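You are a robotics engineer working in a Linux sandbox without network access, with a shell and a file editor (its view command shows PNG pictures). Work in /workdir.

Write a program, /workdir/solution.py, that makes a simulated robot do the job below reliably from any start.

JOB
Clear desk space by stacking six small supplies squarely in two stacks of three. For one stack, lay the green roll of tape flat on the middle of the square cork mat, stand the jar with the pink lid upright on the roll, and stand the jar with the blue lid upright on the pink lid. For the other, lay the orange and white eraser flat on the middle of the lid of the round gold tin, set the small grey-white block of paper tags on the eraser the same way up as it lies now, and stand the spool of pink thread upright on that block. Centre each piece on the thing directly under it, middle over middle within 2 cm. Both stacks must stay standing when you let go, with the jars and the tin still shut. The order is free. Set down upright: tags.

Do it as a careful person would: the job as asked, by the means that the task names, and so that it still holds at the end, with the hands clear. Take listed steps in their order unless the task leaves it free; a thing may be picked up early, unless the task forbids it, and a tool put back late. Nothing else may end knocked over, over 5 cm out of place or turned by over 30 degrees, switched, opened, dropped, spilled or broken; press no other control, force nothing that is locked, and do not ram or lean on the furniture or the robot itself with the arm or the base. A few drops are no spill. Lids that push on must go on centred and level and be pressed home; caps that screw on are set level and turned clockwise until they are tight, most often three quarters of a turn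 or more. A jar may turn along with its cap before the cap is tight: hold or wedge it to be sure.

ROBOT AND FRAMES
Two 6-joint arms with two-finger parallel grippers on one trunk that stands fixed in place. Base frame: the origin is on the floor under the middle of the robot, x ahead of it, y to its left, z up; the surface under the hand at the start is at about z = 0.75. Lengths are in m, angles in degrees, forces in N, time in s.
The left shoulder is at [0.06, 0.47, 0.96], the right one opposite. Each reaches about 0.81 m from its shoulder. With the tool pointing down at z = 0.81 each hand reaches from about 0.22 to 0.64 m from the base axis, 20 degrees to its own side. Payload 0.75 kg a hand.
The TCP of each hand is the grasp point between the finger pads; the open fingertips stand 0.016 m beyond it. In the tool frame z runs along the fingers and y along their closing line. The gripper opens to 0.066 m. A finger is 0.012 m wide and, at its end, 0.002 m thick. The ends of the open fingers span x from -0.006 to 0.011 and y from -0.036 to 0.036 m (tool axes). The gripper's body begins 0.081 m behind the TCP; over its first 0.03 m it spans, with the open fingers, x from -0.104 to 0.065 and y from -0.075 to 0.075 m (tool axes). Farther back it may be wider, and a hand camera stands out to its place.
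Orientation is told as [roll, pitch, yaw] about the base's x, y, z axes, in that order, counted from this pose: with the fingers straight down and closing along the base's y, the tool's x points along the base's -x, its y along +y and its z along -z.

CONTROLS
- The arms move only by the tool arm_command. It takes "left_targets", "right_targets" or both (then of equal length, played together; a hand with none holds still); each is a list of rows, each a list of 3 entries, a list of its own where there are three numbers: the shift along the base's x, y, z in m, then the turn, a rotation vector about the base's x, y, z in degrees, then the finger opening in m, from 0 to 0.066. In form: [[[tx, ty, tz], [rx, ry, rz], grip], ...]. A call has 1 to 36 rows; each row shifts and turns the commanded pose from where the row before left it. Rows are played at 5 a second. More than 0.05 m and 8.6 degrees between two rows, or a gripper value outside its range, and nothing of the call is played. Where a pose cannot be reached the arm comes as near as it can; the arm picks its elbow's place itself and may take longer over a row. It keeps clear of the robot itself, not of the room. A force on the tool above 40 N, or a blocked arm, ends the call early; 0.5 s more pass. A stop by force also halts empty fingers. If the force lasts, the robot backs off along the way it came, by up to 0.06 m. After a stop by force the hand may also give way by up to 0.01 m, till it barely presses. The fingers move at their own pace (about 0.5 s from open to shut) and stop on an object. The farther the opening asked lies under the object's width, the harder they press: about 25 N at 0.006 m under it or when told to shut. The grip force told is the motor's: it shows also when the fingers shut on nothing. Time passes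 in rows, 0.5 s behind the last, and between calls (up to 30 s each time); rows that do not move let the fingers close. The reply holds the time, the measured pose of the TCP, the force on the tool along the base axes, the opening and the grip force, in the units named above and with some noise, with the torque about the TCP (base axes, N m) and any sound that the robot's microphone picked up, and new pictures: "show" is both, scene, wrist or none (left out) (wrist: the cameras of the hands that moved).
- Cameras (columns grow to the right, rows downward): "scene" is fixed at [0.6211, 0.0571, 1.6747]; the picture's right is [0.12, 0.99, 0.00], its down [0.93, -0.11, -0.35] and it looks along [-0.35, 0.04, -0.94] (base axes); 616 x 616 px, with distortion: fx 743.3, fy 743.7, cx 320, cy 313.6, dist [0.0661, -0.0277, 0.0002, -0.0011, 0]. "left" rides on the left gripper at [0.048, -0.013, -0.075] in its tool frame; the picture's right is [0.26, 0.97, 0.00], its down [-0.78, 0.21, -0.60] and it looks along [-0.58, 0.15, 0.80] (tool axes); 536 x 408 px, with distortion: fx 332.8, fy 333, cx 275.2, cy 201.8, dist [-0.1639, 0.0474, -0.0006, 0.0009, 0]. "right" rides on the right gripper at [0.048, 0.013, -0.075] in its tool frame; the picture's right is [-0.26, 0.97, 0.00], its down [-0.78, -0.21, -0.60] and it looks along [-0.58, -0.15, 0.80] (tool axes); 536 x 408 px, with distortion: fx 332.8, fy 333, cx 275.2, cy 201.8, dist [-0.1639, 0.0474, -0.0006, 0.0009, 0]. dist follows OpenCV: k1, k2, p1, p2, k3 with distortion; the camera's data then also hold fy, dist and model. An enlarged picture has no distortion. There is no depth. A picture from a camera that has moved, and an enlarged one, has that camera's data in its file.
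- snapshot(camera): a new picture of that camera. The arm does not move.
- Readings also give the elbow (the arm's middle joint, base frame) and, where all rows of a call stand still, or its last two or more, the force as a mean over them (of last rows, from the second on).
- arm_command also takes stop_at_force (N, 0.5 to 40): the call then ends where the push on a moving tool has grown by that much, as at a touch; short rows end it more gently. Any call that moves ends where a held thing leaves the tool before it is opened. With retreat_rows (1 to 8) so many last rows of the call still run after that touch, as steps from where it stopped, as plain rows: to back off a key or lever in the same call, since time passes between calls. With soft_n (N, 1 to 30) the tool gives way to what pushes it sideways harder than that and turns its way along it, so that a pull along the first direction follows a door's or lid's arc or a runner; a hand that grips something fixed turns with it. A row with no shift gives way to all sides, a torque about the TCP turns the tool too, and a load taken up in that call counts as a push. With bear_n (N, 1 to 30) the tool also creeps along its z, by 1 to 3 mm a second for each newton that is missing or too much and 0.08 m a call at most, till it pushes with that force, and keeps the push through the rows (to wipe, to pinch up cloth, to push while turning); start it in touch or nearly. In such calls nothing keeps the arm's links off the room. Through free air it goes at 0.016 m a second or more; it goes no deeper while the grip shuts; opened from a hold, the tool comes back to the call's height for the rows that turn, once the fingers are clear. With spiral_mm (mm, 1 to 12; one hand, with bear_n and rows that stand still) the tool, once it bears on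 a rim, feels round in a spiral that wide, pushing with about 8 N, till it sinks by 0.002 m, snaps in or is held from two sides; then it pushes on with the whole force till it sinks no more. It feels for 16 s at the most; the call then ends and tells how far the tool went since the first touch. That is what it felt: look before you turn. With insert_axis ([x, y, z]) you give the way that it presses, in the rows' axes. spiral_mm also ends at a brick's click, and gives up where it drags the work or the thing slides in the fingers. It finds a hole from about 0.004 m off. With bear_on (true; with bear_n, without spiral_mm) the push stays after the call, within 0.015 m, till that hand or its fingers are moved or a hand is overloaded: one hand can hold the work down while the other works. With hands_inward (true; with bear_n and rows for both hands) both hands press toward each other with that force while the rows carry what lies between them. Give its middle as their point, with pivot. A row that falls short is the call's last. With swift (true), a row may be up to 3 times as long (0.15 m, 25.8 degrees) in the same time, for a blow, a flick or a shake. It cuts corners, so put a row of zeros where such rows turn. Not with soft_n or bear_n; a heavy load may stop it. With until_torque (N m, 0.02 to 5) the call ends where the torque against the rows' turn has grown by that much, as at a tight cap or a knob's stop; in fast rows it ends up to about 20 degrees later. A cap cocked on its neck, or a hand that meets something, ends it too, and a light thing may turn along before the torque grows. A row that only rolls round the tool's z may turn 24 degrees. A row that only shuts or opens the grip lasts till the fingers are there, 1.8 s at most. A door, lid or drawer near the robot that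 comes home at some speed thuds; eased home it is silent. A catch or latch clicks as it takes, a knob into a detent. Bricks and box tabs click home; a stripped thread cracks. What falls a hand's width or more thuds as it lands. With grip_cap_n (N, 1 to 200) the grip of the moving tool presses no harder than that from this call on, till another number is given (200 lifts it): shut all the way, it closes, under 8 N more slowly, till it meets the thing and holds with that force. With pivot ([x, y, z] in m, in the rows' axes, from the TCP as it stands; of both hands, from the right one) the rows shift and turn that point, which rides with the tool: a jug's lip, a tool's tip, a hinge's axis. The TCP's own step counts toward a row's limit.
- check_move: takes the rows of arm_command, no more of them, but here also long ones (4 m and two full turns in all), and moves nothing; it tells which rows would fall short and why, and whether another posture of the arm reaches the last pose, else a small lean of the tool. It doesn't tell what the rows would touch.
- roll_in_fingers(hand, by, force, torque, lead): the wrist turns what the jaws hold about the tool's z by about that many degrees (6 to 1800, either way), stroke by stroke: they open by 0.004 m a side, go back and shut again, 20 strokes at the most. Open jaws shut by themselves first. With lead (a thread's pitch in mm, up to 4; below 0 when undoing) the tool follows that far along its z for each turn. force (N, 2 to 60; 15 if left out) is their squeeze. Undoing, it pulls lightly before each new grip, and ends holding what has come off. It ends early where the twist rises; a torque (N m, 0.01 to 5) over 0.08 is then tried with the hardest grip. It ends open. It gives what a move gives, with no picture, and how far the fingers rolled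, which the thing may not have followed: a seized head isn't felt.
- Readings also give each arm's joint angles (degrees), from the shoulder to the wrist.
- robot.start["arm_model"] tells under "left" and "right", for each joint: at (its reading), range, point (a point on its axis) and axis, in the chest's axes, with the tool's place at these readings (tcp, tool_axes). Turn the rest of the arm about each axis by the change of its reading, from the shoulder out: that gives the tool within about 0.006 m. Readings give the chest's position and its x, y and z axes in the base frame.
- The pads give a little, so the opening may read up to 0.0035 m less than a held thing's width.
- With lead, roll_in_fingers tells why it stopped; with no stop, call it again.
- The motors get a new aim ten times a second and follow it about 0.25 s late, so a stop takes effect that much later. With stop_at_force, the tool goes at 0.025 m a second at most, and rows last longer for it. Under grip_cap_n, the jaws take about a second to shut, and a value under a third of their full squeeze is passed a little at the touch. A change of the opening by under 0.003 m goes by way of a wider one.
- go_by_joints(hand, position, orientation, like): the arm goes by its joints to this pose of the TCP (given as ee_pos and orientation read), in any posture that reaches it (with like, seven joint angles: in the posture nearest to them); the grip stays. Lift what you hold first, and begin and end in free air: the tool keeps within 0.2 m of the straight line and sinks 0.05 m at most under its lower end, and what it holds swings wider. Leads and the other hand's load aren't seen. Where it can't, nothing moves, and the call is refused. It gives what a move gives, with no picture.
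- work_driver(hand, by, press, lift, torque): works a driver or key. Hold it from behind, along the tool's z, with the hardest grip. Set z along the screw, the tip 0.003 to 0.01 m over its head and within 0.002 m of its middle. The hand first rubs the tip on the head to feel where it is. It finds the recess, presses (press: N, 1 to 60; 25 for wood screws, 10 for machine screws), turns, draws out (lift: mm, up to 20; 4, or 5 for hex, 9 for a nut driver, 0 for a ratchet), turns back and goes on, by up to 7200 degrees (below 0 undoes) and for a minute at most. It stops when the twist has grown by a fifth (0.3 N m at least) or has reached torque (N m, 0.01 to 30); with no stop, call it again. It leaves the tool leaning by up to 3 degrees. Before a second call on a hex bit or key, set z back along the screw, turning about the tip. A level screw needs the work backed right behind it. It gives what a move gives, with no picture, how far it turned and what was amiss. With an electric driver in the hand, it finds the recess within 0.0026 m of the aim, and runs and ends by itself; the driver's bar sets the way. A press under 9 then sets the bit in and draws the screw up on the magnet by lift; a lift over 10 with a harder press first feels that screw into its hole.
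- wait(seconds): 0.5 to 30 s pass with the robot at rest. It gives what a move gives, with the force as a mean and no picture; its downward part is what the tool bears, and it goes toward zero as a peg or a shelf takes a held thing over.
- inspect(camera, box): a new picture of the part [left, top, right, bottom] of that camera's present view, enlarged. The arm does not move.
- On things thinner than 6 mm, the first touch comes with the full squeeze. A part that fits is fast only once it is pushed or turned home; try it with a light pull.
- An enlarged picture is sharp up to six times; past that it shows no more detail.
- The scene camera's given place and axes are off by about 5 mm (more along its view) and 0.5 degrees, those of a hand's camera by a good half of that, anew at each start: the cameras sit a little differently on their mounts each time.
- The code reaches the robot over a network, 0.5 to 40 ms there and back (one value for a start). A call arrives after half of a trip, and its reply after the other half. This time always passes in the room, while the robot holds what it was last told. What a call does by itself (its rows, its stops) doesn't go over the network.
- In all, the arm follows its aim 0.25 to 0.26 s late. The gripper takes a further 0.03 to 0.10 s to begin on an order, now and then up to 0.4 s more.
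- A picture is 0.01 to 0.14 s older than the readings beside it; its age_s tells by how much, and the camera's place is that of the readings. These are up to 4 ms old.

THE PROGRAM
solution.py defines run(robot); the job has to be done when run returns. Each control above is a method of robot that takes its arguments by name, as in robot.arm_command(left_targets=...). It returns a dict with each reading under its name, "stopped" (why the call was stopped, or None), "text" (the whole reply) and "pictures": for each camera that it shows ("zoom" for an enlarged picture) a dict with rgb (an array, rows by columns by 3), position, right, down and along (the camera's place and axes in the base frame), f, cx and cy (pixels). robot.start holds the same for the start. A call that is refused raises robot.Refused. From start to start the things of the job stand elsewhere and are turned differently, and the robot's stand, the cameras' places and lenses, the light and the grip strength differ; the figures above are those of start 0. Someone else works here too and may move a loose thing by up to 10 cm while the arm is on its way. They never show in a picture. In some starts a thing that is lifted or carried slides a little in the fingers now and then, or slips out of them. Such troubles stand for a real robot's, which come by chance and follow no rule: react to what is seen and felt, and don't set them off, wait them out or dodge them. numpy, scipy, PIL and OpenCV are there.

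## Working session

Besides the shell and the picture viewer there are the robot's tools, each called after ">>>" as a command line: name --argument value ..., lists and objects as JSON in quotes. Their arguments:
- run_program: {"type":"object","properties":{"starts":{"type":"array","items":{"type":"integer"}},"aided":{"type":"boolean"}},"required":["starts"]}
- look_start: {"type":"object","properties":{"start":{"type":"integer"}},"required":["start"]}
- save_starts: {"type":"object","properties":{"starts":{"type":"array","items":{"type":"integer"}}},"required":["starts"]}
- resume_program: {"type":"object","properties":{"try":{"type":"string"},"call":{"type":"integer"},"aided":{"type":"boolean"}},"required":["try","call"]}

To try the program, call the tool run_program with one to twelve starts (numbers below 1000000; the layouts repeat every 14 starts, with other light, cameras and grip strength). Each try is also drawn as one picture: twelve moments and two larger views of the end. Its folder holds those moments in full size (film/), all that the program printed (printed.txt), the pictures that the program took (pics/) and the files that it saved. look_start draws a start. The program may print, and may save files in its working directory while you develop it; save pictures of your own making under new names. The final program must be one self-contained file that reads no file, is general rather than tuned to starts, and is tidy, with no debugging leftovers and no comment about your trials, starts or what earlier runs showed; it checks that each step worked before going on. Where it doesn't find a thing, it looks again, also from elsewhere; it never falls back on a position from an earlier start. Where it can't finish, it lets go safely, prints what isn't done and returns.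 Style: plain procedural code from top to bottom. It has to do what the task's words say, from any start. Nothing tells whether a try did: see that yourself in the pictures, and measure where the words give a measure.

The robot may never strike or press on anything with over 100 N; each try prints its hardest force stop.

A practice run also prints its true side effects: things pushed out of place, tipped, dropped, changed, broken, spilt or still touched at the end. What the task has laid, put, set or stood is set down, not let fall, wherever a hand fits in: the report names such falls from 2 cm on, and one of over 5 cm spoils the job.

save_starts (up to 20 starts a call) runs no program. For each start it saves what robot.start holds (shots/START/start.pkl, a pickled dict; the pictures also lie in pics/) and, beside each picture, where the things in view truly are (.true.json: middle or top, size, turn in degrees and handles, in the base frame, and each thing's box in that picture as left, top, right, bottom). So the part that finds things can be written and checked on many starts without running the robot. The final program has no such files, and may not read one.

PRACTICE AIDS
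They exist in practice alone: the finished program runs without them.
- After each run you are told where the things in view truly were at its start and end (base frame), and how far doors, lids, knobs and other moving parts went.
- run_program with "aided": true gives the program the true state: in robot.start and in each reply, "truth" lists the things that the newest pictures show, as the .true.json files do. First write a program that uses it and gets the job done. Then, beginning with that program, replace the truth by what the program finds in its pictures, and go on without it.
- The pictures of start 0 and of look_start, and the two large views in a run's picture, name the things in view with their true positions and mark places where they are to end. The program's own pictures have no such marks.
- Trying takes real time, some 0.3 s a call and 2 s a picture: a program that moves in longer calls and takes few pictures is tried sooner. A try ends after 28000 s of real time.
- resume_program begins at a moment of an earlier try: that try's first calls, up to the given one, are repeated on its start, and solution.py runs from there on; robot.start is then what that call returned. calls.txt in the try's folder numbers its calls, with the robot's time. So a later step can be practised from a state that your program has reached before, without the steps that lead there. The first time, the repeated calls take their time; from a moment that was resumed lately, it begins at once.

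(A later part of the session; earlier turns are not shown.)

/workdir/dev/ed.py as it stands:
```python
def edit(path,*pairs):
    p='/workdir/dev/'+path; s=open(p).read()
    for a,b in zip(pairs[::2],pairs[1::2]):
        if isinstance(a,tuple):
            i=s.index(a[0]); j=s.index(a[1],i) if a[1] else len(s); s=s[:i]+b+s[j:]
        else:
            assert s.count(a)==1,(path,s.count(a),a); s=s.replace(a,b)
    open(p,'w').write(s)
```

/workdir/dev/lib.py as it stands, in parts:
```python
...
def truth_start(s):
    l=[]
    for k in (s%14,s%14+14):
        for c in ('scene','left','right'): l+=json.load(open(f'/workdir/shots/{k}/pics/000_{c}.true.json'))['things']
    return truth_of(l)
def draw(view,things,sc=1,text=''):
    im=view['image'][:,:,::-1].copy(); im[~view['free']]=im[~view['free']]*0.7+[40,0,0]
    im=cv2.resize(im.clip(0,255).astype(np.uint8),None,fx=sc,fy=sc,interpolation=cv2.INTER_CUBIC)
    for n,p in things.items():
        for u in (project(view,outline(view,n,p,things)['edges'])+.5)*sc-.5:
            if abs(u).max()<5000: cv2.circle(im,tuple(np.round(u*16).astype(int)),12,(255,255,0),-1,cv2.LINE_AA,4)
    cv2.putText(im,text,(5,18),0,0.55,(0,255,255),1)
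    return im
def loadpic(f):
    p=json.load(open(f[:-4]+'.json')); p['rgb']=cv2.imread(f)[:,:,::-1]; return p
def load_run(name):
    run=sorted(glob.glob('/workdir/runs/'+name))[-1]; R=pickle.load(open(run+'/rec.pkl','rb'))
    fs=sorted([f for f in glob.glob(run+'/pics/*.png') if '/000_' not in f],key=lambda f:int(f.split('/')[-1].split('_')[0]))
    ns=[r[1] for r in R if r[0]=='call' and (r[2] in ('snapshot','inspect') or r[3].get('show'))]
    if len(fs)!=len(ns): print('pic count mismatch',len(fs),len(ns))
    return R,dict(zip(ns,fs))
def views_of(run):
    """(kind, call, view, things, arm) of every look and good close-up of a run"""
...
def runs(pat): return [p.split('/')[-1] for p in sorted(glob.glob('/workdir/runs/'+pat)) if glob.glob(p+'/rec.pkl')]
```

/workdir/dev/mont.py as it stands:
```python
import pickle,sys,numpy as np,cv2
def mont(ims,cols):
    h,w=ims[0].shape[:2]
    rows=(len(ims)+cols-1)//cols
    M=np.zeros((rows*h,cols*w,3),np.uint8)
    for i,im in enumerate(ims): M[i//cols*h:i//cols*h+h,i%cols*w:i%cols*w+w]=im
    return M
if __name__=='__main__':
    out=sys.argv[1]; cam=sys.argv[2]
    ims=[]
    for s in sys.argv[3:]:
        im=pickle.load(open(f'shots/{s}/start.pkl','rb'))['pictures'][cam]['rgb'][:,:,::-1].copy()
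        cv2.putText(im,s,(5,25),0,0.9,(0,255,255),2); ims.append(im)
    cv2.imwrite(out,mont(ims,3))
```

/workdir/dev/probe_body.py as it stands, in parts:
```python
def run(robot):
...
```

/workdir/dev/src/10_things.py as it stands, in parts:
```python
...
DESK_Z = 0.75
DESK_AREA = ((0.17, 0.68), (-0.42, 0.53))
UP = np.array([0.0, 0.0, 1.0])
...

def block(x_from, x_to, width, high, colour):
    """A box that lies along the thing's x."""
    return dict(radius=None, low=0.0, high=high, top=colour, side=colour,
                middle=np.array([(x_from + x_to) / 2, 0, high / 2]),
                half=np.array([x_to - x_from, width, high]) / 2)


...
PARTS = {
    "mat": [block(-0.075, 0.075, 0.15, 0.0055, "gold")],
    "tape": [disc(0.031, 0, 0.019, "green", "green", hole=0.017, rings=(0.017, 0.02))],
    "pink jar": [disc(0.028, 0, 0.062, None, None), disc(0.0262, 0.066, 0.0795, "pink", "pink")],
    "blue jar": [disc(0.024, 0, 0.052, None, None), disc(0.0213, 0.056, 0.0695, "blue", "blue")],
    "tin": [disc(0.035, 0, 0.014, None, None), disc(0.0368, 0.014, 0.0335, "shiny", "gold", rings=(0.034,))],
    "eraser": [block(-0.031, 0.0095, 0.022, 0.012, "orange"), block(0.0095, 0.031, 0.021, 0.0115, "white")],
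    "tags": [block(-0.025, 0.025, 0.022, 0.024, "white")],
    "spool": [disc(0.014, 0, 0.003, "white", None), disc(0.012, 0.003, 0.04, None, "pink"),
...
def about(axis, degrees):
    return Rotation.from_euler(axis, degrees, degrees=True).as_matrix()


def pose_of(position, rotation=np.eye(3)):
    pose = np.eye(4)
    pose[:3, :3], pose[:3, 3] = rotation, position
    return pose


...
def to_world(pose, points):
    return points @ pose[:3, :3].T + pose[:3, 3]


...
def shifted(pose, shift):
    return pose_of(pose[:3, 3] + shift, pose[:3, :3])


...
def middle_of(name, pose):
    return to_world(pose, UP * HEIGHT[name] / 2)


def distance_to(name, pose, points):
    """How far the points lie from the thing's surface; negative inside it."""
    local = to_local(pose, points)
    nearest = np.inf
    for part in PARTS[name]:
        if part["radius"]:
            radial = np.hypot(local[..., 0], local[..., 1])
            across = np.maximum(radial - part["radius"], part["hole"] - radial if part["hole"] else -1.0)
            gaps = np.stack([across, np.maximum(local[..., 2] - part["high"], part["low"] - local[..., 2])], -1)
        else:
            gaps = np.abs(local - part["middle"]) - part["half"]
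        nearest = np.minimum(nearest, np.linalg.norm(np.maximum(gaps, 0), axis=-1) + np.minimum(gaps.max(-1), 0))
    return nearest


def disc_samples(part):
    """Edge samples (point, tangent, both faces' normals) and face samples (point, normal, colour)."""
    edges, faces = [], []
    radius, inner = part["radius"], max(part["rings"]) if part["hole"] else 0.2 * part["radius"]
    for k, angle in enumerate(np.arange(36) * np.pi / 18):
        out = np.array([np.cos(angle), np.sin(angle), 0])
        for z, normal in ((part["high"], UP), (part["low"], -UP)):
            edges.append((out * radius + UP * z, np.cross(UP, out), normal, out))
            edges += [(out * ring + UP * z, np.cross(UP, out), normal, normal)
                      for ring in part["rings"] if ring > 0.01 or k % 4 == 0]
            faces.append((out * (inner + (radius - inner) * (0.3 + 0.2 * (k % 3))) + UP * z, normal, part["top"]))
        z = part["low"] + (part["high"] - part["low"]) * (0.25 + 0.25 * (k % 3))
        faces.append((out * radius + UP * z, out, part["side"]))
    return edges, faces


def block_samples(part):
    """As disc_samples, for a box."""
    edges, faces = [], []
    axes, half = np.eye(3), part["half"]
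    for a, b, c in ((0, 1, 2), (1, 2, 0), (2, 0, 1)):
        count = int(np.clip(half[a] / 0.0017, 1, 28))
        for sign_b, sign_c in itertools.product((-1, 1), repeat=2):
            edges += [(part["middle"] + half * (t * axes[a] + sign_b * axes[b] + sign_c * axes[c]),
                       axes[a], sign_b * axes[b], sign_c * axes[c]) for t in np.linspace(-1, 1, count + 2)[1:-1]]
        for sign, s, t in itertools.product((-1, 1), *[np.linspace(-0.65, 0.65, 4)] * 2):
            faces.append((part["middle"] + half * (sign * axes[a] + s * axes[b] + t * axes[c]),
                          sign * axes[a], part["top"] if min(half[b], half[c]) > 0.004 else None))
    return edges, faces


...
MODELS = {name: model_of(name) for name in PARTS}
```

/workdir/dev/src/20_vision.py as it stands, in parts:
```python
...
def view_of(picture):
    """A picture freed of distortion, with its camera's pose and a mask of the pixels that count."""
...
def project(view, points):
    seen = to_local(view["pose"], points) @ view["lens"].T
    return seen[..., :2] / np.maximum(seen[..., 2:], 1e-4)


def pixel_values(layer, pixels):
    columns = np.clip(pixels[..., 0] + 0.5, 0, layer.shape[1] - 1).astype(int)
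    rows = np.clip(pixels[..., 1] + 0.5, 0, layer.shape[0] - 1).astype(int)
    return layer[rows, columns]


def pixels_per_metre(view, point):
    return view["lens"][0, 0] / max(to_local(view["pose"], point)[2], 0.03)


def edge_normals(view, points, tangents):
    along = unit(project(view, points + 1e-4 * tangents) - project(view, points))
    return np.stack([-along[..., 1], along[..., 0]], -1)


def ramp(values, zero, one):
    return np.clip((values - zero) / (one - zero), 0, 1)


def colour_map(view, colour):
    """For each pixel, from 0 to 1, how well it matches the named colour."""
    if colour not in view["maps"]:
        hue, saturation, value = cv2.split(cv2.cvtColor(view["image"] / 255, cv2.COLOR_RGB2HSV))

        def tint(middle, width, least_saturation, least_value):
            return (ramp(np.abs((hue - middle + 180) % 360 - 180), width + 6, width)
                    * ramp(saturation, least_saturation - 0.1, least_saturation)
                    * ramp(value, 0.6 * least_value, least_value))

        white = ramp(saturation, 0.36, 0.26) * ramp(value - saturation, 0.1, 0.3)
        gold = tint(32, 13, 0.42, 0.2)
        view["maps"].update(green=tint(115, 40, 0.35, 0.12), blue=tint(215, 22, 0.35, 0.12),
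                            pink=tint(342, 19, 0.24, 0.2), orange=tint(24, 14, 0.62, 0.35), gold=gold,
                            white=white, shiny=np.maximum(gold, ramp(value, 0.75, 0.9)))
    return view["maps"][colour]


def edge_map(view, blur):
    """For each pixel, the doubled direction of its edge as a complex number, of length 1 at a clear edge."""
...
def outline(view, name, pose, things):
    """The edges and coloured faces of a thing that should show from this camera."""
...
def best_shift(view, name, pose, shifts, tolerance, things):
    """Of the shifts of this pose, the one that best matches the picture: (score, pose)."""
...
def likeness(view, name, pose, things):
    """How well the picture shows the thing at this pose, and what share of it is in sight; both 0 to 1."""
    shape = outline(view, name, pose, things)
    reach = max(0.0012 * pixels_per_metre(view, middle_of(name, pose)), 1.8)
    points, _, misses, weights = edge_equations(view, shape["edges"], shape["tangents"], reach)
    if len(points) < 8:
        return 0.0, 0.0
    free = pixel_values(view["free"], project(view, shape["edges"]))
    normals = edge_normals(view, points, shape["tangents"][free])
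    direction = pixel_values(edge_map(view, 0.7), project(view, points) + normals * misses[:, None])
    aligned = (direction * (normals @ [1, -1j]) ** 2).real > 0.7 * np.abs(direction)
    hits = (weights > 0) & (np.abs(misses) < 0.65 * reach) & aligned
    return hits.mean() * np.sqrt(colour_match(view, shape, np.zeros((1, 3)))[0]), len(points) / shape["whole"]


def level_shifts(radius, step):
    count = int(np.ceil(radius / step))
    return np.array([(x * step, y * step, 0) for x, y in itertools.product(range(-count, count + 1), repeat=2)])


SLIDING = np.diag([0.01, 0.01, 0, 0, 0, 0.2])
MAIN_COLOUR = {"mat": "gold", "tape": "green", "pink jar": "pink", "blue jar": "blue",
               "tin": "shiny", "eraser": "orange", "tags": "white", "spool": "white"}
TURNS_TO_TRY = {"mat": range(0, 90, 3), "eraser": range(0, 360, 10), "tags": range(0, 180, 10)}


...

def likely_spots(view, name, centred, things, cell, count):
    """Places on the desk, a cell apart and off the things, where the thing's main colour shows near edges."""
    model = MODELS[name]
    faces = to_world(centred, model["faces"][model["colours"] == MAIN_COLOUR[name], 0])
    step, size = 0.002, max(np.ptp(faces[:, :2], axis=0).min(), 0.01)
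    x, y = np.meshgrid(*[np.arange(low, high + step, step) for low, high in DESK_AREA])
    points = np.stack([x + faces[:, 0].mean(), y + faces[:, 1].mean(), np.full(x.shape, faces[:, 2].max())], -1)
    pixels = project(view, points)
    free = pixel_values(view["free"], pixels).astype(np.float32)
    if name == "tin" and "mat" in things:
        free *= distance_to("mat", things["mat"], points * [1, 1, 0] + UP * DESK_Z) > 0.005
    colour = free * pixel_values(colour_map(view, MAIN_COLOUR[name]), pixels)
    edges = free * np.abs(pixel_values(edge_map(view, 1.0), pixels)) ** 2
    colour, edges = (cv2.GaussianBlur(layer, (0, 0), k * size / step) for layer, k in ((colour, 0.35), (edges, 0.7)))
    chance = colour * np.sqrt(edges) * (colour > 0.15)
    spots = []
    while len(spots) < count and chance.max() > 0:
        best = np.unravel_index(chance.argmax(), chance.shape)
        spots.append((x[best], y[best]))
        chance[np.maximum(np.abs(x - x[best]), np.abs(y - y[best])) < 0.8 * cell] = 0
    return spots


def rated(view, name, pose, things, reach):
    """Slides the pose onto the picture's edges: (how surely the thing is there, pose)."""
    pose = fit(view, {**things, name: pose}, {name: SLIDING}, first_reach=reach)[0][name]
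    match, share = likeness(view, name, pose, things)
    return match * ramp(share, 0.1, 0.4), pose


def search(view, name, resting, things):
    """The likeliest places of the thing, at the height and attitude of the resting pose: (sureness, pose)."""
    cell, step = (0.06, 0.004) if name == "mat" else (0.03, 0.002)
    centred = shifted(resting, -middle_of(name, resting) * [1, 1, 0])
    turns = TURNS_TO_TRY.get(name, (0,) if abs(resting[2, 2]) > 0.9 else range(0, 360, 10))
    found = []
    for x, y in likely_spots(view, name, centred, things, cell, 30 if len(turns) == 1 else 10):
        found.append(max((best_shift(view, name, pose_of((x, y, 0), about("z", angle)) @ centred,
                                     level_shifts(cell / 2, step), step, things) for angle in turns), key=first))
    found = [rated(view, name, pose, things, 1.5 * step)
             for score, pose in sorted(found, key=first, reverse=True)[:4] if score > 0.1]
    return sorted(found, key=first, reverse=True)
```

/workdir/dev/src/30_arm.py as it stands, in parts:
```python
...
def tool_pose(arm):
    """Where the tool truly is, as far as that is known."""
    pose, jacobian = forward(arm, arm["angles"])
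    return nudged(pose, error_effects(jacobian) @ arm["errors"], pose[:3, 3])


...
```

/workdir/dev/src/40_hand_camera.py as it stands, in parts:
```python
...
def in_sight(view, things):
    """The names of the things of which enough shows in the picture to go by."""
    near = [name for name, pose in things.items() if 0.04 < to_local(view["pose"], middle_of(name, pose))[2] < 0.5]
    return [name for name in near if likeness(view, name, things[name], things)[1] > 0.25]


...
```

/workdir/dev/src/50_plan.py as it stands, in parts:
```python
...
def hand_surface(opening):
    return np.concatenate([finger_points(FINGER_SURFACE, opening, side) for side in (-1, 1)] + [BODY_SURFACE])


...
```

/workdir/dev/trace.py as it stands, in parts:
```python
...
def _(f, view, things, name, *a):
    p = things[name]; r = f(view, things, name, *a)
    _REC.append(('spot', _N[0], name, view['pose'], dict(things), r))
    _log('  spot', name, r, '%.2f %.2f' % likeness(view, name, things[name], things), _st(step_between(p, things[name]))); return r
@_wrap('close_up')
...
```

```bash
cd /workdir/dev; cat > t_body.py <<'E'
from lib import *
import re
O=pickle.load(open('../runs/008_start12/probe.pkl','rb')); D={}
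for hand,y,yaw,lean,z,goal,r in O:
    m=re.search(r'\(row (\d+): ([^;]*)',r['text'])
    if m: x=0.31-0.005*(int(m.group(1))-2); why='B' if 'body' in m.group(2) else '?'
    else: x=0.135; why=' '
    g=goal.copy(); g[0,3]=x
    D[hand,y,yaw,lean,z]=(x,why,g)
if __name__=='__main__':
  for lean,z in ((0, 0.77), (0, 0.82), (0, 0.87), (30, 0.77)):
    print('lean',lean,'z',z)
    for y in (0.32, 0.26, 0.2, 0.15, 0.1, 0.05, 0.0):
        print('%.2f'%y,' | '.join(' '.join('%3d%s'%(D[h,y,yaw,lean,z][0]*1000,D[h,y,yaw,lean,z][1]) for yaw in (0,30,60,90,120)) for h in ('left','right')))
E
python3 t_body.py
```

```text
lean 0 z 0.77
0.32 205B 229B 240B 235B 240B | 200B 224B 240B 235B 240B
0.26 205B 229B 240B 235B 240B | 200B 229B 240B 235B 240B
0.20 205B 229B 240B 235B 240B | 200B 229B 240B 235B 240B
0.15 205B 229B 240B 235B 240B | 200B 229B 240B 235B 240B
0.10 205B 229B 240B 235B 240B | 200B 224B 240B 235B 240B
0.05 205B 229B 240B 235B 240B | 200B 224B 240B 235B 240B
0.00 205B 229B 240B 235B 240B | 200B 224B 240B 235B 240B
lean 0 z 0.82
0.32 190B 210B 224B 224B 224B | 190B 210B 224B 224B 224B
0.26 190B 210B 224B 224B 224B | 190B 210B 224B 224B 224B
0.20 190B 210B 224B 224B 224B | 190B 210B 224B 224B 224B
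0.15 190B 210B 224B 224B 224B | 190B 210B 224B 224B 224B
0.10 190B 210B 224B 224B 224B | 190B 210B 224B 224B 224B
0.05 190B 210B 224B 224B 224B | 190B 210B 224B 224B 224B
0.00 190B 210B 224B 224B 224B | 190B 210B 224B 224B 224B
lean 0 z 0.87
0.32 135  135  135  135  135  | 135  135  135  135  135 
0.26 135  135  135  135  135  | 135  135  135  135  135 
0.20 135  135  135  135  135  | 135  135  135  135  135 
0.15 135  135  135  135  135  | 135  135  135  135  135 
0.10 135  135  135  135  135  | 135  135  135  135  135 
0.05 135  135  135  135  135  | 135  135  135  135  135 
0.00 135  135  135  135  135  | 135  135  135  135  135 
lean 30 z 0.77
0.32 270B 265B 265B 250B 224B | 270B 315? 265B 250B 224B
0.26 270B 315? 265B 250B 224B | 270B 315? 265B 250B 224B
0.20 270B 270B 315? 250B 224B | 270B 265B 315? 250B 224B
0.15 270B 270B 315? 250B 224B | 270B 265B 315? 250B 224B
0.10 270B 265B 270? 250B 224B | 270B 265B 265? 250B 224B
0.05 270B 265B 265B 250B 224B | 270B 265B 265B 250B 224B
0.00 270B 265B 265B 250B 224B | 270B 265B 265B 250B 224B
```

```bash
cd /workdir/dev; cat > t_body2.py <<'E'
from t_body import *
for o in O:
    if D[o[:5]][1]=='?': print(o[:5],o[6]['text'][:200])
S=hand_surface(0.04)
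for top in (0.89,0.9,0.91):
  print(top)
  for lean,z in ((0, 0.77), (0, 0.82), (30, 0.77)):
    row=[]
    for yaw in (0,30,60,90,120):
        g=D['left',0.0,yaw,lean,z][2]; P=to_world(g,S)
        row.append(np.hypot(np.maximum(P[:,0]-0.1,0),np.maximum(P[:,2]-top,0)).min()*1000+100)
    print(lean,z,np.array(row).round())
E
python3 t_body2.py; for s in 0 1 2 3 5 7 9 13; do python3 -c "
import pickle
s=pickle.load(open('../shots/$s/start.pkl','rb')); print(s['chest position'],s['chest axes'][0])"; done
```

```text
('left', 0.26, 30, 30, 0.77) left hand would fall short: row 1, 2, 3, 4, 10, 11, 12, 13, 14, 15, 16, 17, 18, 19, 20, 21, 22, 23, 24, 25, 26, 27, 28, 29, 30, 31, 32, 33, 34, 35, 36 (row 1: the arm can't take that pose from this po
('left', 0.2, 60, 30, 0.77) left hand would fall short: row 1, 11, 12, 13, 14, 15, 16, 17, 18, 19, 20, 21, 22, 23, 24, 25, 26, 27, 28, 29, 30, 31, 32, 33, 34, 35, 36 (row 1: the arm can't take that pose from this posture; short 
('left', 0.15, 60, 30, 0.77) left hand would fall short: row 1, 2, 11, 12, 13, 14, 15, 16, 17, 18, 19, 20, 21, 22, 23, 24, 25, 26, 27, 28, 29, 30, 31, 32, 33, 34, 35, 36 (row 1: the arm can't take that pose from this posture; sho
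('left', 0.1, 60, 30, 0.77) left hand would fall short: row 10, 11, 12, 13, 14, 15, 16, 17, 18, 19, 20, 21, 22, 23, 24, 25, 26, 27, 28, 29, 30, 31, 32, 33, 34, 35, 36 (row 10: the arm can't take that pose from this posture; shor
('right', 0.32, 30, 30, 0.77) right hand would fall short: row 1, 2, 3, 4, 5, 6, 7, 8, 9, 10, 11, 12, 13, 14, 15, 16, 17, 18, 19, 20, 21, 22, 23, 24, 25, 26, 27, 28, 29, 30, 31, 32, 33, 34, 35, 36 (row 1: the arm can't take that p
('right', 0.26, 30, 30, 0.77) right hand would fall short: row 1, 2, 3, 4, 11, 12, 13, 14, 15, 16, 17, 18, 19, 20, 21, 22, 23, 24, 25, 26, 27, 28, 29, 30, 31, 32, 33, 34, 35, 36 (row 1: the arm can't take that pose from this postu
('right', 0.2, 60, 30, 0.77) right hand would fall short: row 1, 11, 12, 13, 14, 15, 16, 17, 18, 19, 20, 21, 22, 23, 24, 25, 26, 27, 28, 29, 30, 31, 32, 33, 34, 35, 36 (row 1: the arm can't take that pose from this posture; short
('right', 0.15, 60, 30, 0.77) right hand would fall short: row 1, 2, 11, 12, 13, 14, 15, 16, 17, 18, 19, 20, 21, 22, 23, 24, 25, 26, 27, 28, 29, 30, 31, 32, 33, 34, 35, 36 (row 1: the arm can't take that pose from this posture; sh
('right', 0.1, 60, 30, 0.77) right hand would fall short: row 11, 12, 13, 14, 15, 16, 17, 18, 19, 20, 21, 22, 23, 24, 25, 26, 27, 28, 29, 30, 31, 32, 33, 34, 35, 36 (row 11: the arm can't take that pose from this posture; short b
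0.89
0 0.77 [137. 156. 155. 157. 155.]
0 0.82 [123. 136. 140. 147. 140.]
30 0.77 [144. 141. 164. 172. 161.]
0.9
0 0.77 [137. 156. 155. 157. 155.]
0 0.82 [122. 136. 140. 147. 140.]
30 0.77 [144. 140. 164. 172. 161.]
0.91
0 0.77 [137. 156. 155. 157. 155.]
0 0.82 [122. 136. 140. 147. 140.]
30 0.77 [137. 133. 164. 172. 161.]
[-0.0002, 0.0002, 0.9601] [1.0, -0.0002, 0.0]
[0.0001, -0.0001, 0.9602] [1.0, 0.0, 0.0]
[0.0, -0.0001, 0.96] [1.0, 0.0, 0.0]
[-0.0001, -0.0002, 0.96] [1.0, -0.0002, 0.0]
[-0.0001, -0.0001, 0.96] [1.0, -0.0002, 0.0]
[-0.0002, 0.0001, 0.9601] [1.0, -0.0002, 0.0]
[0.0, 0.0001, 0.96] [1.0, -0.0002, 0.0]
[0.0001, 0.0001, 0.9601] [1.0, 0.0, 0.0]
```

```bash
cd /workdir/dev; python3 -c "
import pickle
O=pickle.load(open('../runs/008_start12/probe.pkl','rb'))
print(O[2][6]['text'], O[2][6].keys())
"
cat > e1.py <<'E'
from ed import edit
edit('src/10_things.py',
'''def block(x_from, x_to, width, high, colour):
    """A box that lies along the thing's x."""
    return dict(radius=None, low=0.0, high=high, top=colour, side=colour,
''','''def block(x_from, x_to, width, high, top, side=None):
    """A box that lies along the thing's x, with the colours of its top and its sides."""
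    return dict(radius=None, low=0.0, high=high, top=top, side=side,
''',
'''[block(-0.031, 0.0095, 0.022, 0.012, "orange"), block(0.0095, 0.031, 0.021, 0.0115, "white")]''',
'''[block(-0.03, 0.0088, 0.022, 0.012, "orange"), block(0.0088, 0.0305, 0.021, 0.0115, "white")]''',
'''0.022, 0.024, "white")]''','''0.022, 0.024, "white", "white")]''',
'''sign * axes[a], part["top"] if min(half[b], half[c]) > 0.004 else None))''',
'''sign * axes[a], part["top" if a == 2 else "side"]))''')
edit('src/20_vision.py',
('        white = ramp(saturation, 0.36','    return view["maps"][colour]'),
'''        bright = ramp(saturation, 0.36, 0.26) * ramp(value - saturation, 0.1, 0.3)
        gold = tint(32, 13, 0.4, 0.16)
        view["maps"].update(green=tint(110, 42, 0.33, 0.09), blue=tint(222, 22, 0.27, 0.09),
                            pink=tint(345, 22, 0.24, 0.2), orange=tint(23, 9, 0.5, 0.3), gold=gold,
                            white=ramp(saturation, 0.5, 0.42) * (0.55 + 0.45 * bright),
                            shiny=np.maximum(gold, ramp(value, 0.75, 0.9)))
''',
'''    reach = max(0.0012 * pixels_per_metre(view, middle_of(name, pose)), 1.8)
''','''    reach = max((0.0025 if name == "mat" else 0.0012) * pixels_per_metre(view, middle_of(name, pose)), 1.8)
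''',
'''    if name == "tin" and "mat" in things:
        free *= distance_to("mat", things["mat"], points * [1, 1, 0] + UP * DESK_Z) > 0.005
    colour = free * pixel_values(colour_map(view, MAIN_COLOUR[name]), pixels)
''','''    for other, pose in things.items():
        free *= distance_to(other, pose, np.stack([x, y, np.full(x.shape, lowest_of(name, centred) + 0.002)], -1)) > 0
    colour = free * pixel_values(colour_map(view, MAIN_COLOUR[name]), pixels) ** 4
''',
'30 if len(turns) == 1 else 10','30 if len(turns) == 1 else 14')
edit('src/10_things.py','''def distance_to(''','''def lowest_of(name, pose):
    return to_world(pose, MODELS[name]["hull"])[:, 2].min()


def distance_to(''')
E
python3 e1.py; cat t_scene.py | head -40
```

```text
every row is in reach dict_keys(['stopped', 'text', 'every row is in reach', 'truth'])
from lib import *
for s in map(int,sys.argv[1:]):
    st=pickle.load(open(f'/workdir/shots/{s}/start.pkl','rb')); T=truth_start(s); v=view_of(st['pictures']['scene']); t0=time.time()
    R={n:search(v,n,pose_of((0,0,DESK_Z)),DESK_AREA,{}) for n in PARTS}
    E={n:(R[n][1]-T[n])[:2,3]*1000 for n in R}; m=np.median(list(E.values()),0)
    print(s,m.round(0),' | '.join('%s %.2f %.1f'%(n[:4],R[n][0],np.linalg.norm(E[n]-m)) for n in R),'%.1fs'%(time.time()-t0))
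```

```bash
cd /workdir/dev; cat > t_scene.py <<'E'
from lib import *
from multiprocessing import Pool
ORDER=["mat","tin","blue jar","pink jar","tape","spool","tags","eraser"]
def test(tag,v,T,names,tol):
    K={}; out=[]
    for n in ORDER:
        if n not in names: continue
        F=search(v,n,pose_of(UP*DESK_Z),K); d=[np.linalg.norm((p-T[n])[:2,3]) for s,p in F]
        good=[i for i in range(len(F)) if d[i]<tol]; bad=[i for i in range(len(F)) if d[i]>=tol]
        out.append((tag,n,good[0] if good else -1,F[good[0]][0] if good else 0,F[bad[0]][0] if bad else 0,F[bad[0]][1][:2,3] if bad else None))
        if good: K[n]=F[good[0]][1]
    return out
def work(run):
    R,PF=load_run(run); s=int(run.split('start')[1]); T=truth_start(s)
    n=[r[1] for r in R if r[0]=='call' and r[2]=='snapshot'][0]
    out=test(('scene',run,n),view_of(loadpic(PF[n])),T,ORDER,0.03)
    k=0
    for kind,n,v,TT,arm in views_of(run):
        if kind=='hand' and not arm['held'] and tool_pose(arm)[2,3]>0.975 and tool_pose(arm)[2,2]<-0.99 and k<2:
            k+=1; off=np.median([(TT[m]-T[m])[:3,3] for m in TT],0); A={m:TT.get(m,shifted(T[m],off)) for m in T}
            out+=test(('hand',run,n),v,A,[m for m in A if A[m][2,3]<0.751 and m in in_sight(v,A) and likeness(v,m,A[m],A)[1]>0.7],0.012)
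    return out
if __name__=='__main__':
    cv2.setNumThreads(1)
    O=sum(Pool(2).map(work,runs(sys.argv[1])),[])
    for kind in ('scene','hand'):
        for n in ORDER:
            o=[x for x in O if x[0][0]==kind and x[1]==n]
            if o: print(kind,'%-9s'%n,len(o),'ranks',sorted(x[2] for x in o if x[2]),'true',np.sort([x[3] for x in o])[:4],'false',np.sort([x[4] for x in o])[::-1][:4])
    for x in O:
        if x[2]!=0 or x[4]>0.62: print(x)
E
time OMP_NUM_THREADS=1 python3 t_scene.py '00[67]*'
```

```text
scene mat       14 ranks [] true [0.8  0.82 0.94 0.96] false [0.54 0.52 0.   0.  ]
scene tin       14 ranks [-1] true [0.   0.51 0.51 0.52] false [0.3  0.16 0.1  0.  ]
scene blue jar  14 ranks [] true [0.75 0.75 0.77 0.81] false [0 0 0 0]
scene pink jar  14 ranks [] true [0.8  0.82 0.82 0.84] false [0 0 0 0]
scene tape      14 ranks [] true [0.96 0.97 0.97 0.97] false [0 0 0 0]
scene spool     14 ranks [] true [0.78 0.79 0.85 0.86] false [0.5  0.45 0.43 0.38]
scene tags      14 ranks [-1, -1] true [0.   0.   0.63 0.71] false [0.76 0.63 0.56 0.56]
scene eraser    14 ranks [-1] true [0.   0.62 0.65 0.65] false [0.46 0.38 0.36 0.36]
hand mat       20 ranks [] true [0.68 0.77 0.78 0.8 ] false [0.79 0.6  0.53 0.53]
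hand tin       15 ranks [] true [0.58 0.63 0.65 0.66] false [0.38 0.35 0.31 0.31]
hand blue jar  12 ranks [] true [0.86 0.91 0.92 0.92] false [0.49 0.2  0.19 0.  ]
hand pink jar  25 ranks [] true [0.61 0.76 0.81 0.83] false [0.36 0.35 0.34 0.33]
hand tape      11 ranks [] true [0.86 0.94 0.96 0.97] false [0 0 0 0]
hand spool     13 ranks [-1] true [0.   0.64 0.67 0.72] false [0.32 0.28 0.28 0.16]
hand tags      14 ranks [-1, -1, 1] true [0.   0.   0.62 0.63] false [0.83 0.48 0.46 0.41]
hand eraser    12 ranks [-1, -1, -1] true [0.   0.   0.   0.59] false [0.51 0.51 0.48 0.45]
(('scene', '006_start2', 5), 'tags', 0, np.float64(1.0), np.float64(0.6296296296296297), array([ 0.62, -0.32]))
(('hand', '007_start10', 17), 'tags', -1, 0, np.float64(0.407069319924174), array([ 0.25, -0.33]))
(('hand', '007_start10', 17), 'eraser', -1, 0, np.float64(0.4128141122651978), array([0.23, 0.05]))
(('hand', '007_start12', 17), 'tags', 1, np.float64(0.7265232520128901), np.float64(0.8311915862887541), array([ 0.35, -0.09]))
(('scene', '007_start13', 5), 'eraser', -1, 0, np.float64(0.4575299804203205), array([0.61, 0.24]))
(('hand', '007_start13', 18), 'tags', -1, 0, np.float64(0.411546098526837), array([0.43, 0.18]))
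(('scene', '007_start14', 5), 'tin', -1, 0, np.float64(0.10147521378968088), array([ 0.21, -0.23]))
(('hand', '007_start14', 19), 'spool', -1, 0, 0, None)
(('scene', '007_start4', 5), 'tags', -1, 0, np.float64(0.7569646751910578), array([ 0.67, -0.38]))
(('scene', '007_start5', 5), 'tags', -1, 0, np.float64(0.5162146108190354), array([ 0.64, -0.42]))
(('hand', '007_start7', 15), 'mat', 0, np.float64(0.9765625), np.float64(0.7868329169622176), array([0.14, 0.09]))
(('hand', '007_start7', 15), 'eraser', -1, 0, np.float64(0.3795767575392736), array([0.21, 0.04]))
(('hand', '007_start7', 17), 'eraser', -1, 0, np.float64(0.5103896103896103), array([0.47, 0.24]))
real	2m12.370s
user	3m44.984s
sys	0m2.267s
```

```bash
cd /workdir/dev; cat > e1.py <<'E'
from ed import edit
edit('src/20_vision.py',
('MAIN_COLOUR = {','TURNS_TO_TRY'),'',
('def likely_spots','def rated'),
'''def from_above(view, height):
    """The view as it would be from high over the desk, if all that it shows lay at this height."""
    step, distance = 0.0015, 20.0
    x, y = np.meshgrid(*[np.arange(low, high, step) for low, high in DESK_AREA], indexing="ij")
    pixels = project(view, np.stack([x, y, np.full(x.shape, height)], -1)).clip(-9000, 9000).astype(np.float32)
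    return dict(image=cv2.remap(view["image"], pixels, None, cv2.INTER_LINEAR, borderMode=cv2.BORDER_REPLICATE),
                pose=pose_of((x[0, 0], y[0, 0], height + distance), [[0, 1, 0], [1, 0, 0], [0, 0, -1]]),
                lens=np.diag([distance / step, distance / step, 1]), free=pixel_values(view["free"], pixels), maps={})


def sums_around(layer, offsets, weights):
    """For each pixel, the weighted sum of the layer's values at these offsets from it."""
    offsets = offsets.round().astype(int)
    size = np.abs(offsets).max()
    kernel = np.zeros((2 * size + 1,) * 2, np.float32)
    np.add.at(kernel, (offsets[:, 1] + size, offsets[:, 0] + size), weights)
    return cv2.filter2D(layer.astype(np.float32), -1, kernel, borderType=cv2.BORDER_CONSTANT)


def match_map(top_view, name, centred):
    """For each pixel of a view from above, how well the thing would match there by its edges and colours."""
    shape, free = outline(top_view, name, shifted(centred, top_view["pose"][:3, 3] * [1, 1, 0]), {}), top_view["free"]
    offsets, layer = project(top_view, shape["edges"]), edge_map(top_view, 1.0) * free
    directions = (edge_normals(top_view, shape["edges"], shape["tangents"]) @ [1, 1j]) ** 2
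    match = sums_around(layer.real, offsets, directions.real) + sums_around(layer.imag, offsets, directions.imag)
    match /= 0.6 * sums_around(free, offsets, 1) + 0.4 * len(offsets)
    for colour in set(shape["colours"]):
        offsets = project(top_view, shape["faces"][shape["colours"] == colour])
        match *= sums_around(colour_map(top_view, colour) * free, offsets, 1) / (sums_around(free, offsets, 1) + 1)
    return match


''',
('def search(',None),
'''def search(view, name, resting, things):
    """The likeliest places of the thing, at the height and attitude of the resting pose: (sureness, pose)."""
    upright, middle = abs(resting[2, 2]) > 0.9, middle_of(name, resting)
    top_view = from_above(view, span_of(name, resting)[1] if upright or not is_round(name) else middle[2])
    poses = [pose_of(0, about("z", angle)) @ shifted(resting, -middle * [1, 1, 0])
             for angle in TURNS_TO_TRY.get(name, (0,) if upright else range(0, 360, 8))]
    matches = np.array([match_map(top_view, name, pose) for pose in poses])
    best, found = matches.max(0), []
    for _ in range(8):
        row, column = np.unravel_index(best.argmax(), best.shape)
        if best[row, column] < 0.06:
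            break
        cv2.circle(best, (int(column), int(row)), 16, 0, -1)
        place = top_view["pose"][:3, 3] * [1, 1, 0] + MAP_STEP * np.array([row, column, 0])
        pose = shifted(poses[matches[:, row, column].argmax()], place)
        if has_room(name, pose, things):
            pose = best_shift(view, name, pose, level_shifts(0.003, 0.001), 0.001, things)[1]
            found.append(rated(view, name, pose, things, 0.003))
    return sorted(found, key=first, reverse=True)

''',
'''    step, distance = 0.0015, 20.0
    x, y = np.meshgrid(*[np.arange(low, high, step) for''','''    x, y = np.meshgrid(*[np.arange(low, high, MAP_STEP) for''',
'height + distance)','height + 20)',
'lens=np.diag([distance / step, distance / step, 1])','lens=np.diag([20 / MAP_STEP, 20 / MAP_STEP, 1])',
'''TURNS_TO_TRY = {"mat": range(0, 90, 3), "eraser": range(0, 360, 10), "tags": range(0, 180, 10)}
''','''MAP_STEP = 0.0015
TURNS_TO_TRY = {"mat": range(0, 90, 2), "eraser": range(0, 360, 6), "tags": range(0, 180, 6)}
''')
edit('src/10_things.py',
('def lowest_of','def distance_to'),'''def span_of(name, pose):
    """The heights of the thing's lowest and highest point."""
    heights = to_world(pose, MODELS[name]["hull"])[:, 2]
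    return heights.min(), heights.max()


def is_round(name):
    return bool(PARTS[name][0]["radius"])


''',
'def disc_samples','''def has_room(name, pose, things):
    """Whether the thing can be at this pose without reaching into another."""
    points = to_world(pose, MODELS[name]["hull"]) + UP * 0.0027
    return all(np.mean(distance_to(other, things[other], points) < -0.002) < 0.05 for other in things)


def disc_samples''',
'DESK_AREA = ((0.17, 0.68), (-0.42, 0.53))','DESK_AREA = ((0.16, 0.72), (-0.48, 0.58))')
E
python3 e1.py; sed -i 's/"spool","tags","eraser"\]/"spool","eraser","tags"]/' t_scene.py; time OMP_NUM_THREADS=1 python3 t_scene.py '00[67]*'
```

```text
scene mat       14 ranks [] true [0.78 0.83 0.94 0.96] false [0.62 0.53 0.53 0.52]
scene tin       14 ranks [] true [0.46 0.47 0.47 0.48] false [0.37 0.31 0.28 0.28]
scene blue jar  14 ranks [] true [0.75 0.77 0.79 0.8 ] false [0.2 0.  0.  0. ]
scene pink jar  14 ranks [] true [0.8  0.8  0.82 0.82] false [0.23 0.19 0.18 0.1 ]
scene tape      14 ranks [] true [0.94 0.96 0.97 0.97] false [0.18 0.   0.   0.  ]
scene spool     14 ranks [] true [0.78 0.79 0.85 0.85] false [0.5  0.44 0.43 0.38]
scene eraser    14 ranks [-1] true [0.   0.59 0.62 0.65] false [0.32 0.31 0.3  0.3 ]
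scene tags      14 ranks [3, 3] true [0.47 0.51 0.63 0.71] false [0.73 0.63 0.63 0.57]
hand mat       20 ranks [2] true [0.7  0.77 0.78 0.79] false [0.89 0.84 0.75 0.73]
hand tin       15 ranks [] true [0.58 0.59 0.64 0.65] false [0.37 0.36 0.34 0.34]
hand blue jar  12 ranks [] true [0.86 0.91 0.91 0.92] false [0.3  0.23 0.21 0.21]
hand pink jar  25 ranks [] true [0.61 0.78 0.81 0.83] false [0.34 0.34 0.3  0.29]
hand tape      11 ranks [] true [0.86 0.94 0.96 0.97] false [0.13 0.12 0.11 0.05]
hand spool     13 ranks [] true [0.64 0.68 0.72 0.72] false [0.35 0.25 0.24 0.24]
hand eraser    12 ranks [-1, -1, -1] true [0.   0.   0.   0.59] false [0.51 0.51 0.47 0.47]
hand tags      14 ranks [] true [0.64 0.65 0.73 0.76] false [0.67 0.56 0.45 0.45]
(('hand', '006_start0', 15), 'mat', 0, np.float64(0.8362573099415205), np.float64(0.6513698643094471), array([0.2 , 0.12]))
(('hand', '006_start0', 17), 'mat', 0, np.float64(0.9904761904761905), np.float64(0.7340425531914894), array([0.48, 0.19]))
(('scene', '006_start1', 5), 'tags', 0, np.float64(0.7736292171740562), np.float64(0.7287330523851966), array([ 0.25, -0.08]))
(('scene', '006_start2', 5), 'tags', 0, np.float64(1.0), np.float64(0.6290726779878187), array([ 0.62, -0.32]))
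(('hand', '007_start10', 17), 'mat', 0, np.float64(0.9772241413978786), np.float64(0.8414634146341463), array([ 0.2 , -0.21]))
(('hand', '007_start10', 17), 'eraser', -1, 0, np.float64(0.4178922653573622), array([ 0.27, -0.26]))
(('hand', '007_start10', 17), 'tags', 0, np.float64(0.7855451397386816), np.float64(0.6684598945819945), array([ 0.3 , -0.04]))
(('hand', '007_start11', 17), 'mat', 0, np.float64(0.8245614035087719), np.float64(0.6835297499281401), array([ 0.19, -0.02]))
(('hand', '007_start11', 19), 'mat', 0, np.float64(0.9911504424778761), np.float64(0.7525773195876289), array([0.46, 0.18]))
(('hand', '007_start12', 17), 'mat', 0, np.float64(1.0), np.float64(0.6354555824447876), array([0.44, 0.18]))
(('scene', '007_start13', 5), 'eraser', -1, 0, 0, None)
(('hand', '007_start14', 19), 'mat', 0, np.float64(0.9292625067038048), np.float64(0.6963666615576038), array([0.47, 0.21]))
(('scene', '007_start4', 5), 'tags', 3, np.float64(0.5061728395061729), np.float64(0.6334312710579197), array([ 0.66, -0.38]))
(('hand', '007_start4', 22), 'mat', 0, np.float64(0.847953216374269), np.float64(0.6386854460093896), array([ 0.2 , -0.01]))
(('scene', '007_start5', 5), 'tags', 3, np.float64(0.4691358024691358), np.float64(0.5667276539479345), array([ 0.64, -0.42]))
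(('hand', '007_start5', 19), 'mat', 2, np.float64(0.695906432748538), np.float64(0.894304424381263), array([0.21, 0.18]))
(('hand', '007_start6', 17), 'mat', 0, np.float64(1.0), np.float64(0.7204301075268817), array([0.49, 0.2 ]))
(('hand', '007_start7', 15), 'eraser', -1, 0, np.float64(0.21046176709334827), array([0.21, 0.05]))
(('hand', '007_start7', 17), 'eraser', -1, 0, np.float64(0.3914120343120347), array([0.34, 0.18]))
(('hand', '007_start8', 19), 'mat', 0, np.float64(0.9830508474576272), np.float64(0.7058823529411765), array([0.46, 0.18]))
real	4m10.747s
user	7m5.860s
sys	0m4.593s
```

```bash
cd /workdir/dev; cat > t_crop.py <<'E'
from lib import *
ims=[]
for arg in sys.argv[1:]:
    run,n,name=arg.split(':'); n=int(n); R,PF=load_run(run); T=truth_start(int(run.split('start')[1]))
    S=[r[2] for r in R if r[0]=='survey'][0]; off=np.median([(S[m]-T[m])[:3,3] for m in S],0); A={m:S.get(m,shifted(T[m],off)) for m in T}
    if 'scene' in PF[n]: v=view_of(loadpic(PF[n]))
    else:
        for kind,k,v,TT,arm in views_of(run):
            if k==n: A.update(TT); break
    s,p=best_shift(v,name,A[name],level_shifts(0.008,0.001),0.001,{}); l,p=rated(v,name,p,{},0.003)
    ppm=pixels_per_metre(v,middle_of(name,p)); sc=380/(0.11*ppm); im=draw(v,{name:p},sc); c=(project(v,middle_of(name,p))*sc).astype(int)+400
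    im=cv2.copyMakeBorder(im,400,400,400,400,0)[c[1]-150:c[1]+150,c[0]-190:c[0]+190].copy()
    sh=outline(v,name,p,{}); hsv=cv2.cvtColor(v['image']/255,cv2.COLOR_RGB2HSV)
    print(arg,'%.2f %.2f'%(s,l),likeness(v,name,p,{}),{str(c):np.median(pixel_values(hsv,project(v,sh['faces'][sh['colours']==c])),0) for c in set(sh['colours'])})
    cv2.putText(im,'%s %.2f'%(arg[9:],l),(5,18),0,0.55,(0,255,255),1); ims.append(im)
cv2.imwrite('a.png',mont(ims,4))
E
python3 t_crop.py 007_start13:5:eraser 007_start4:5:tags 007_start5:5:tags 007_start10:17:eraser 007_start7:15:eraser 007_start7:17:eraser 007_start14:5:tin 007_start5:17:eraser
```

```text
007_start13:5:eraser 0.13 0.32 (np.float64(0.315420890799431), np.float64(1.0)) {'white': array([54.84,  0.07,  1.  ], dtype=float32), 'orange': array([27.01,  0.42,  0.99], dtype=float32)}
007_start4:5:tags 0.42 0.32 (np.float64(0.32098765432098764), np.float64(1.0)) {'white': array([32.34,  0.13,  0.96], dtype=float32)}
007_start5:5:tags 0.56 0.47 (np.float64(0.4691358024691358), np.float64(1.0)) {'white': array([34.64,  0.13,  0.89], dtype=float32)}
007_start10:17:eraser 0.11 0.23 (np.float64(0.2335866216712118), np.float64(1.0)) {'white': array([56.78,  0.  ,  1.  ], dtype=float32), 'orange': array([49.8 ,  0.19,  0.99], dtype=float32)}
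007_start7:15:eraser 0.13 0.32 (np.float64(0.31555801321237215), np.float64(1.0)) {'white': array([23.22,  0.04,  0.99], dtype=float32), 'orange': array([26.73,  0.34,  0.99], dtype=float32)}
007_start7:17:eraser 0.10 0.17 (np.float64(0.17185092221643297), np.float64(1.0)) {'white': array([21.79,  0.03,  0.97], dtype=float32), 'orange': array([32.45,  0.2 ,  0.97], dtype=float32)}
007_start14:5:tin 0.79 0.52 (np.float64(0.5212662123274776), np.float64(1.0)) {'shiny': array([54.63,  0.15,  0.89], dtype=float32)}
007_start5:17:eraser 0.82 0.72 (np.float64(0.7216494845360825), np.float64(1.0)) {'white': array([35.07,  0.22,  0.8 ], dtype=float32), 'orange': array([22.6 ,  0.81,  0.78], dtype=float32)}
```

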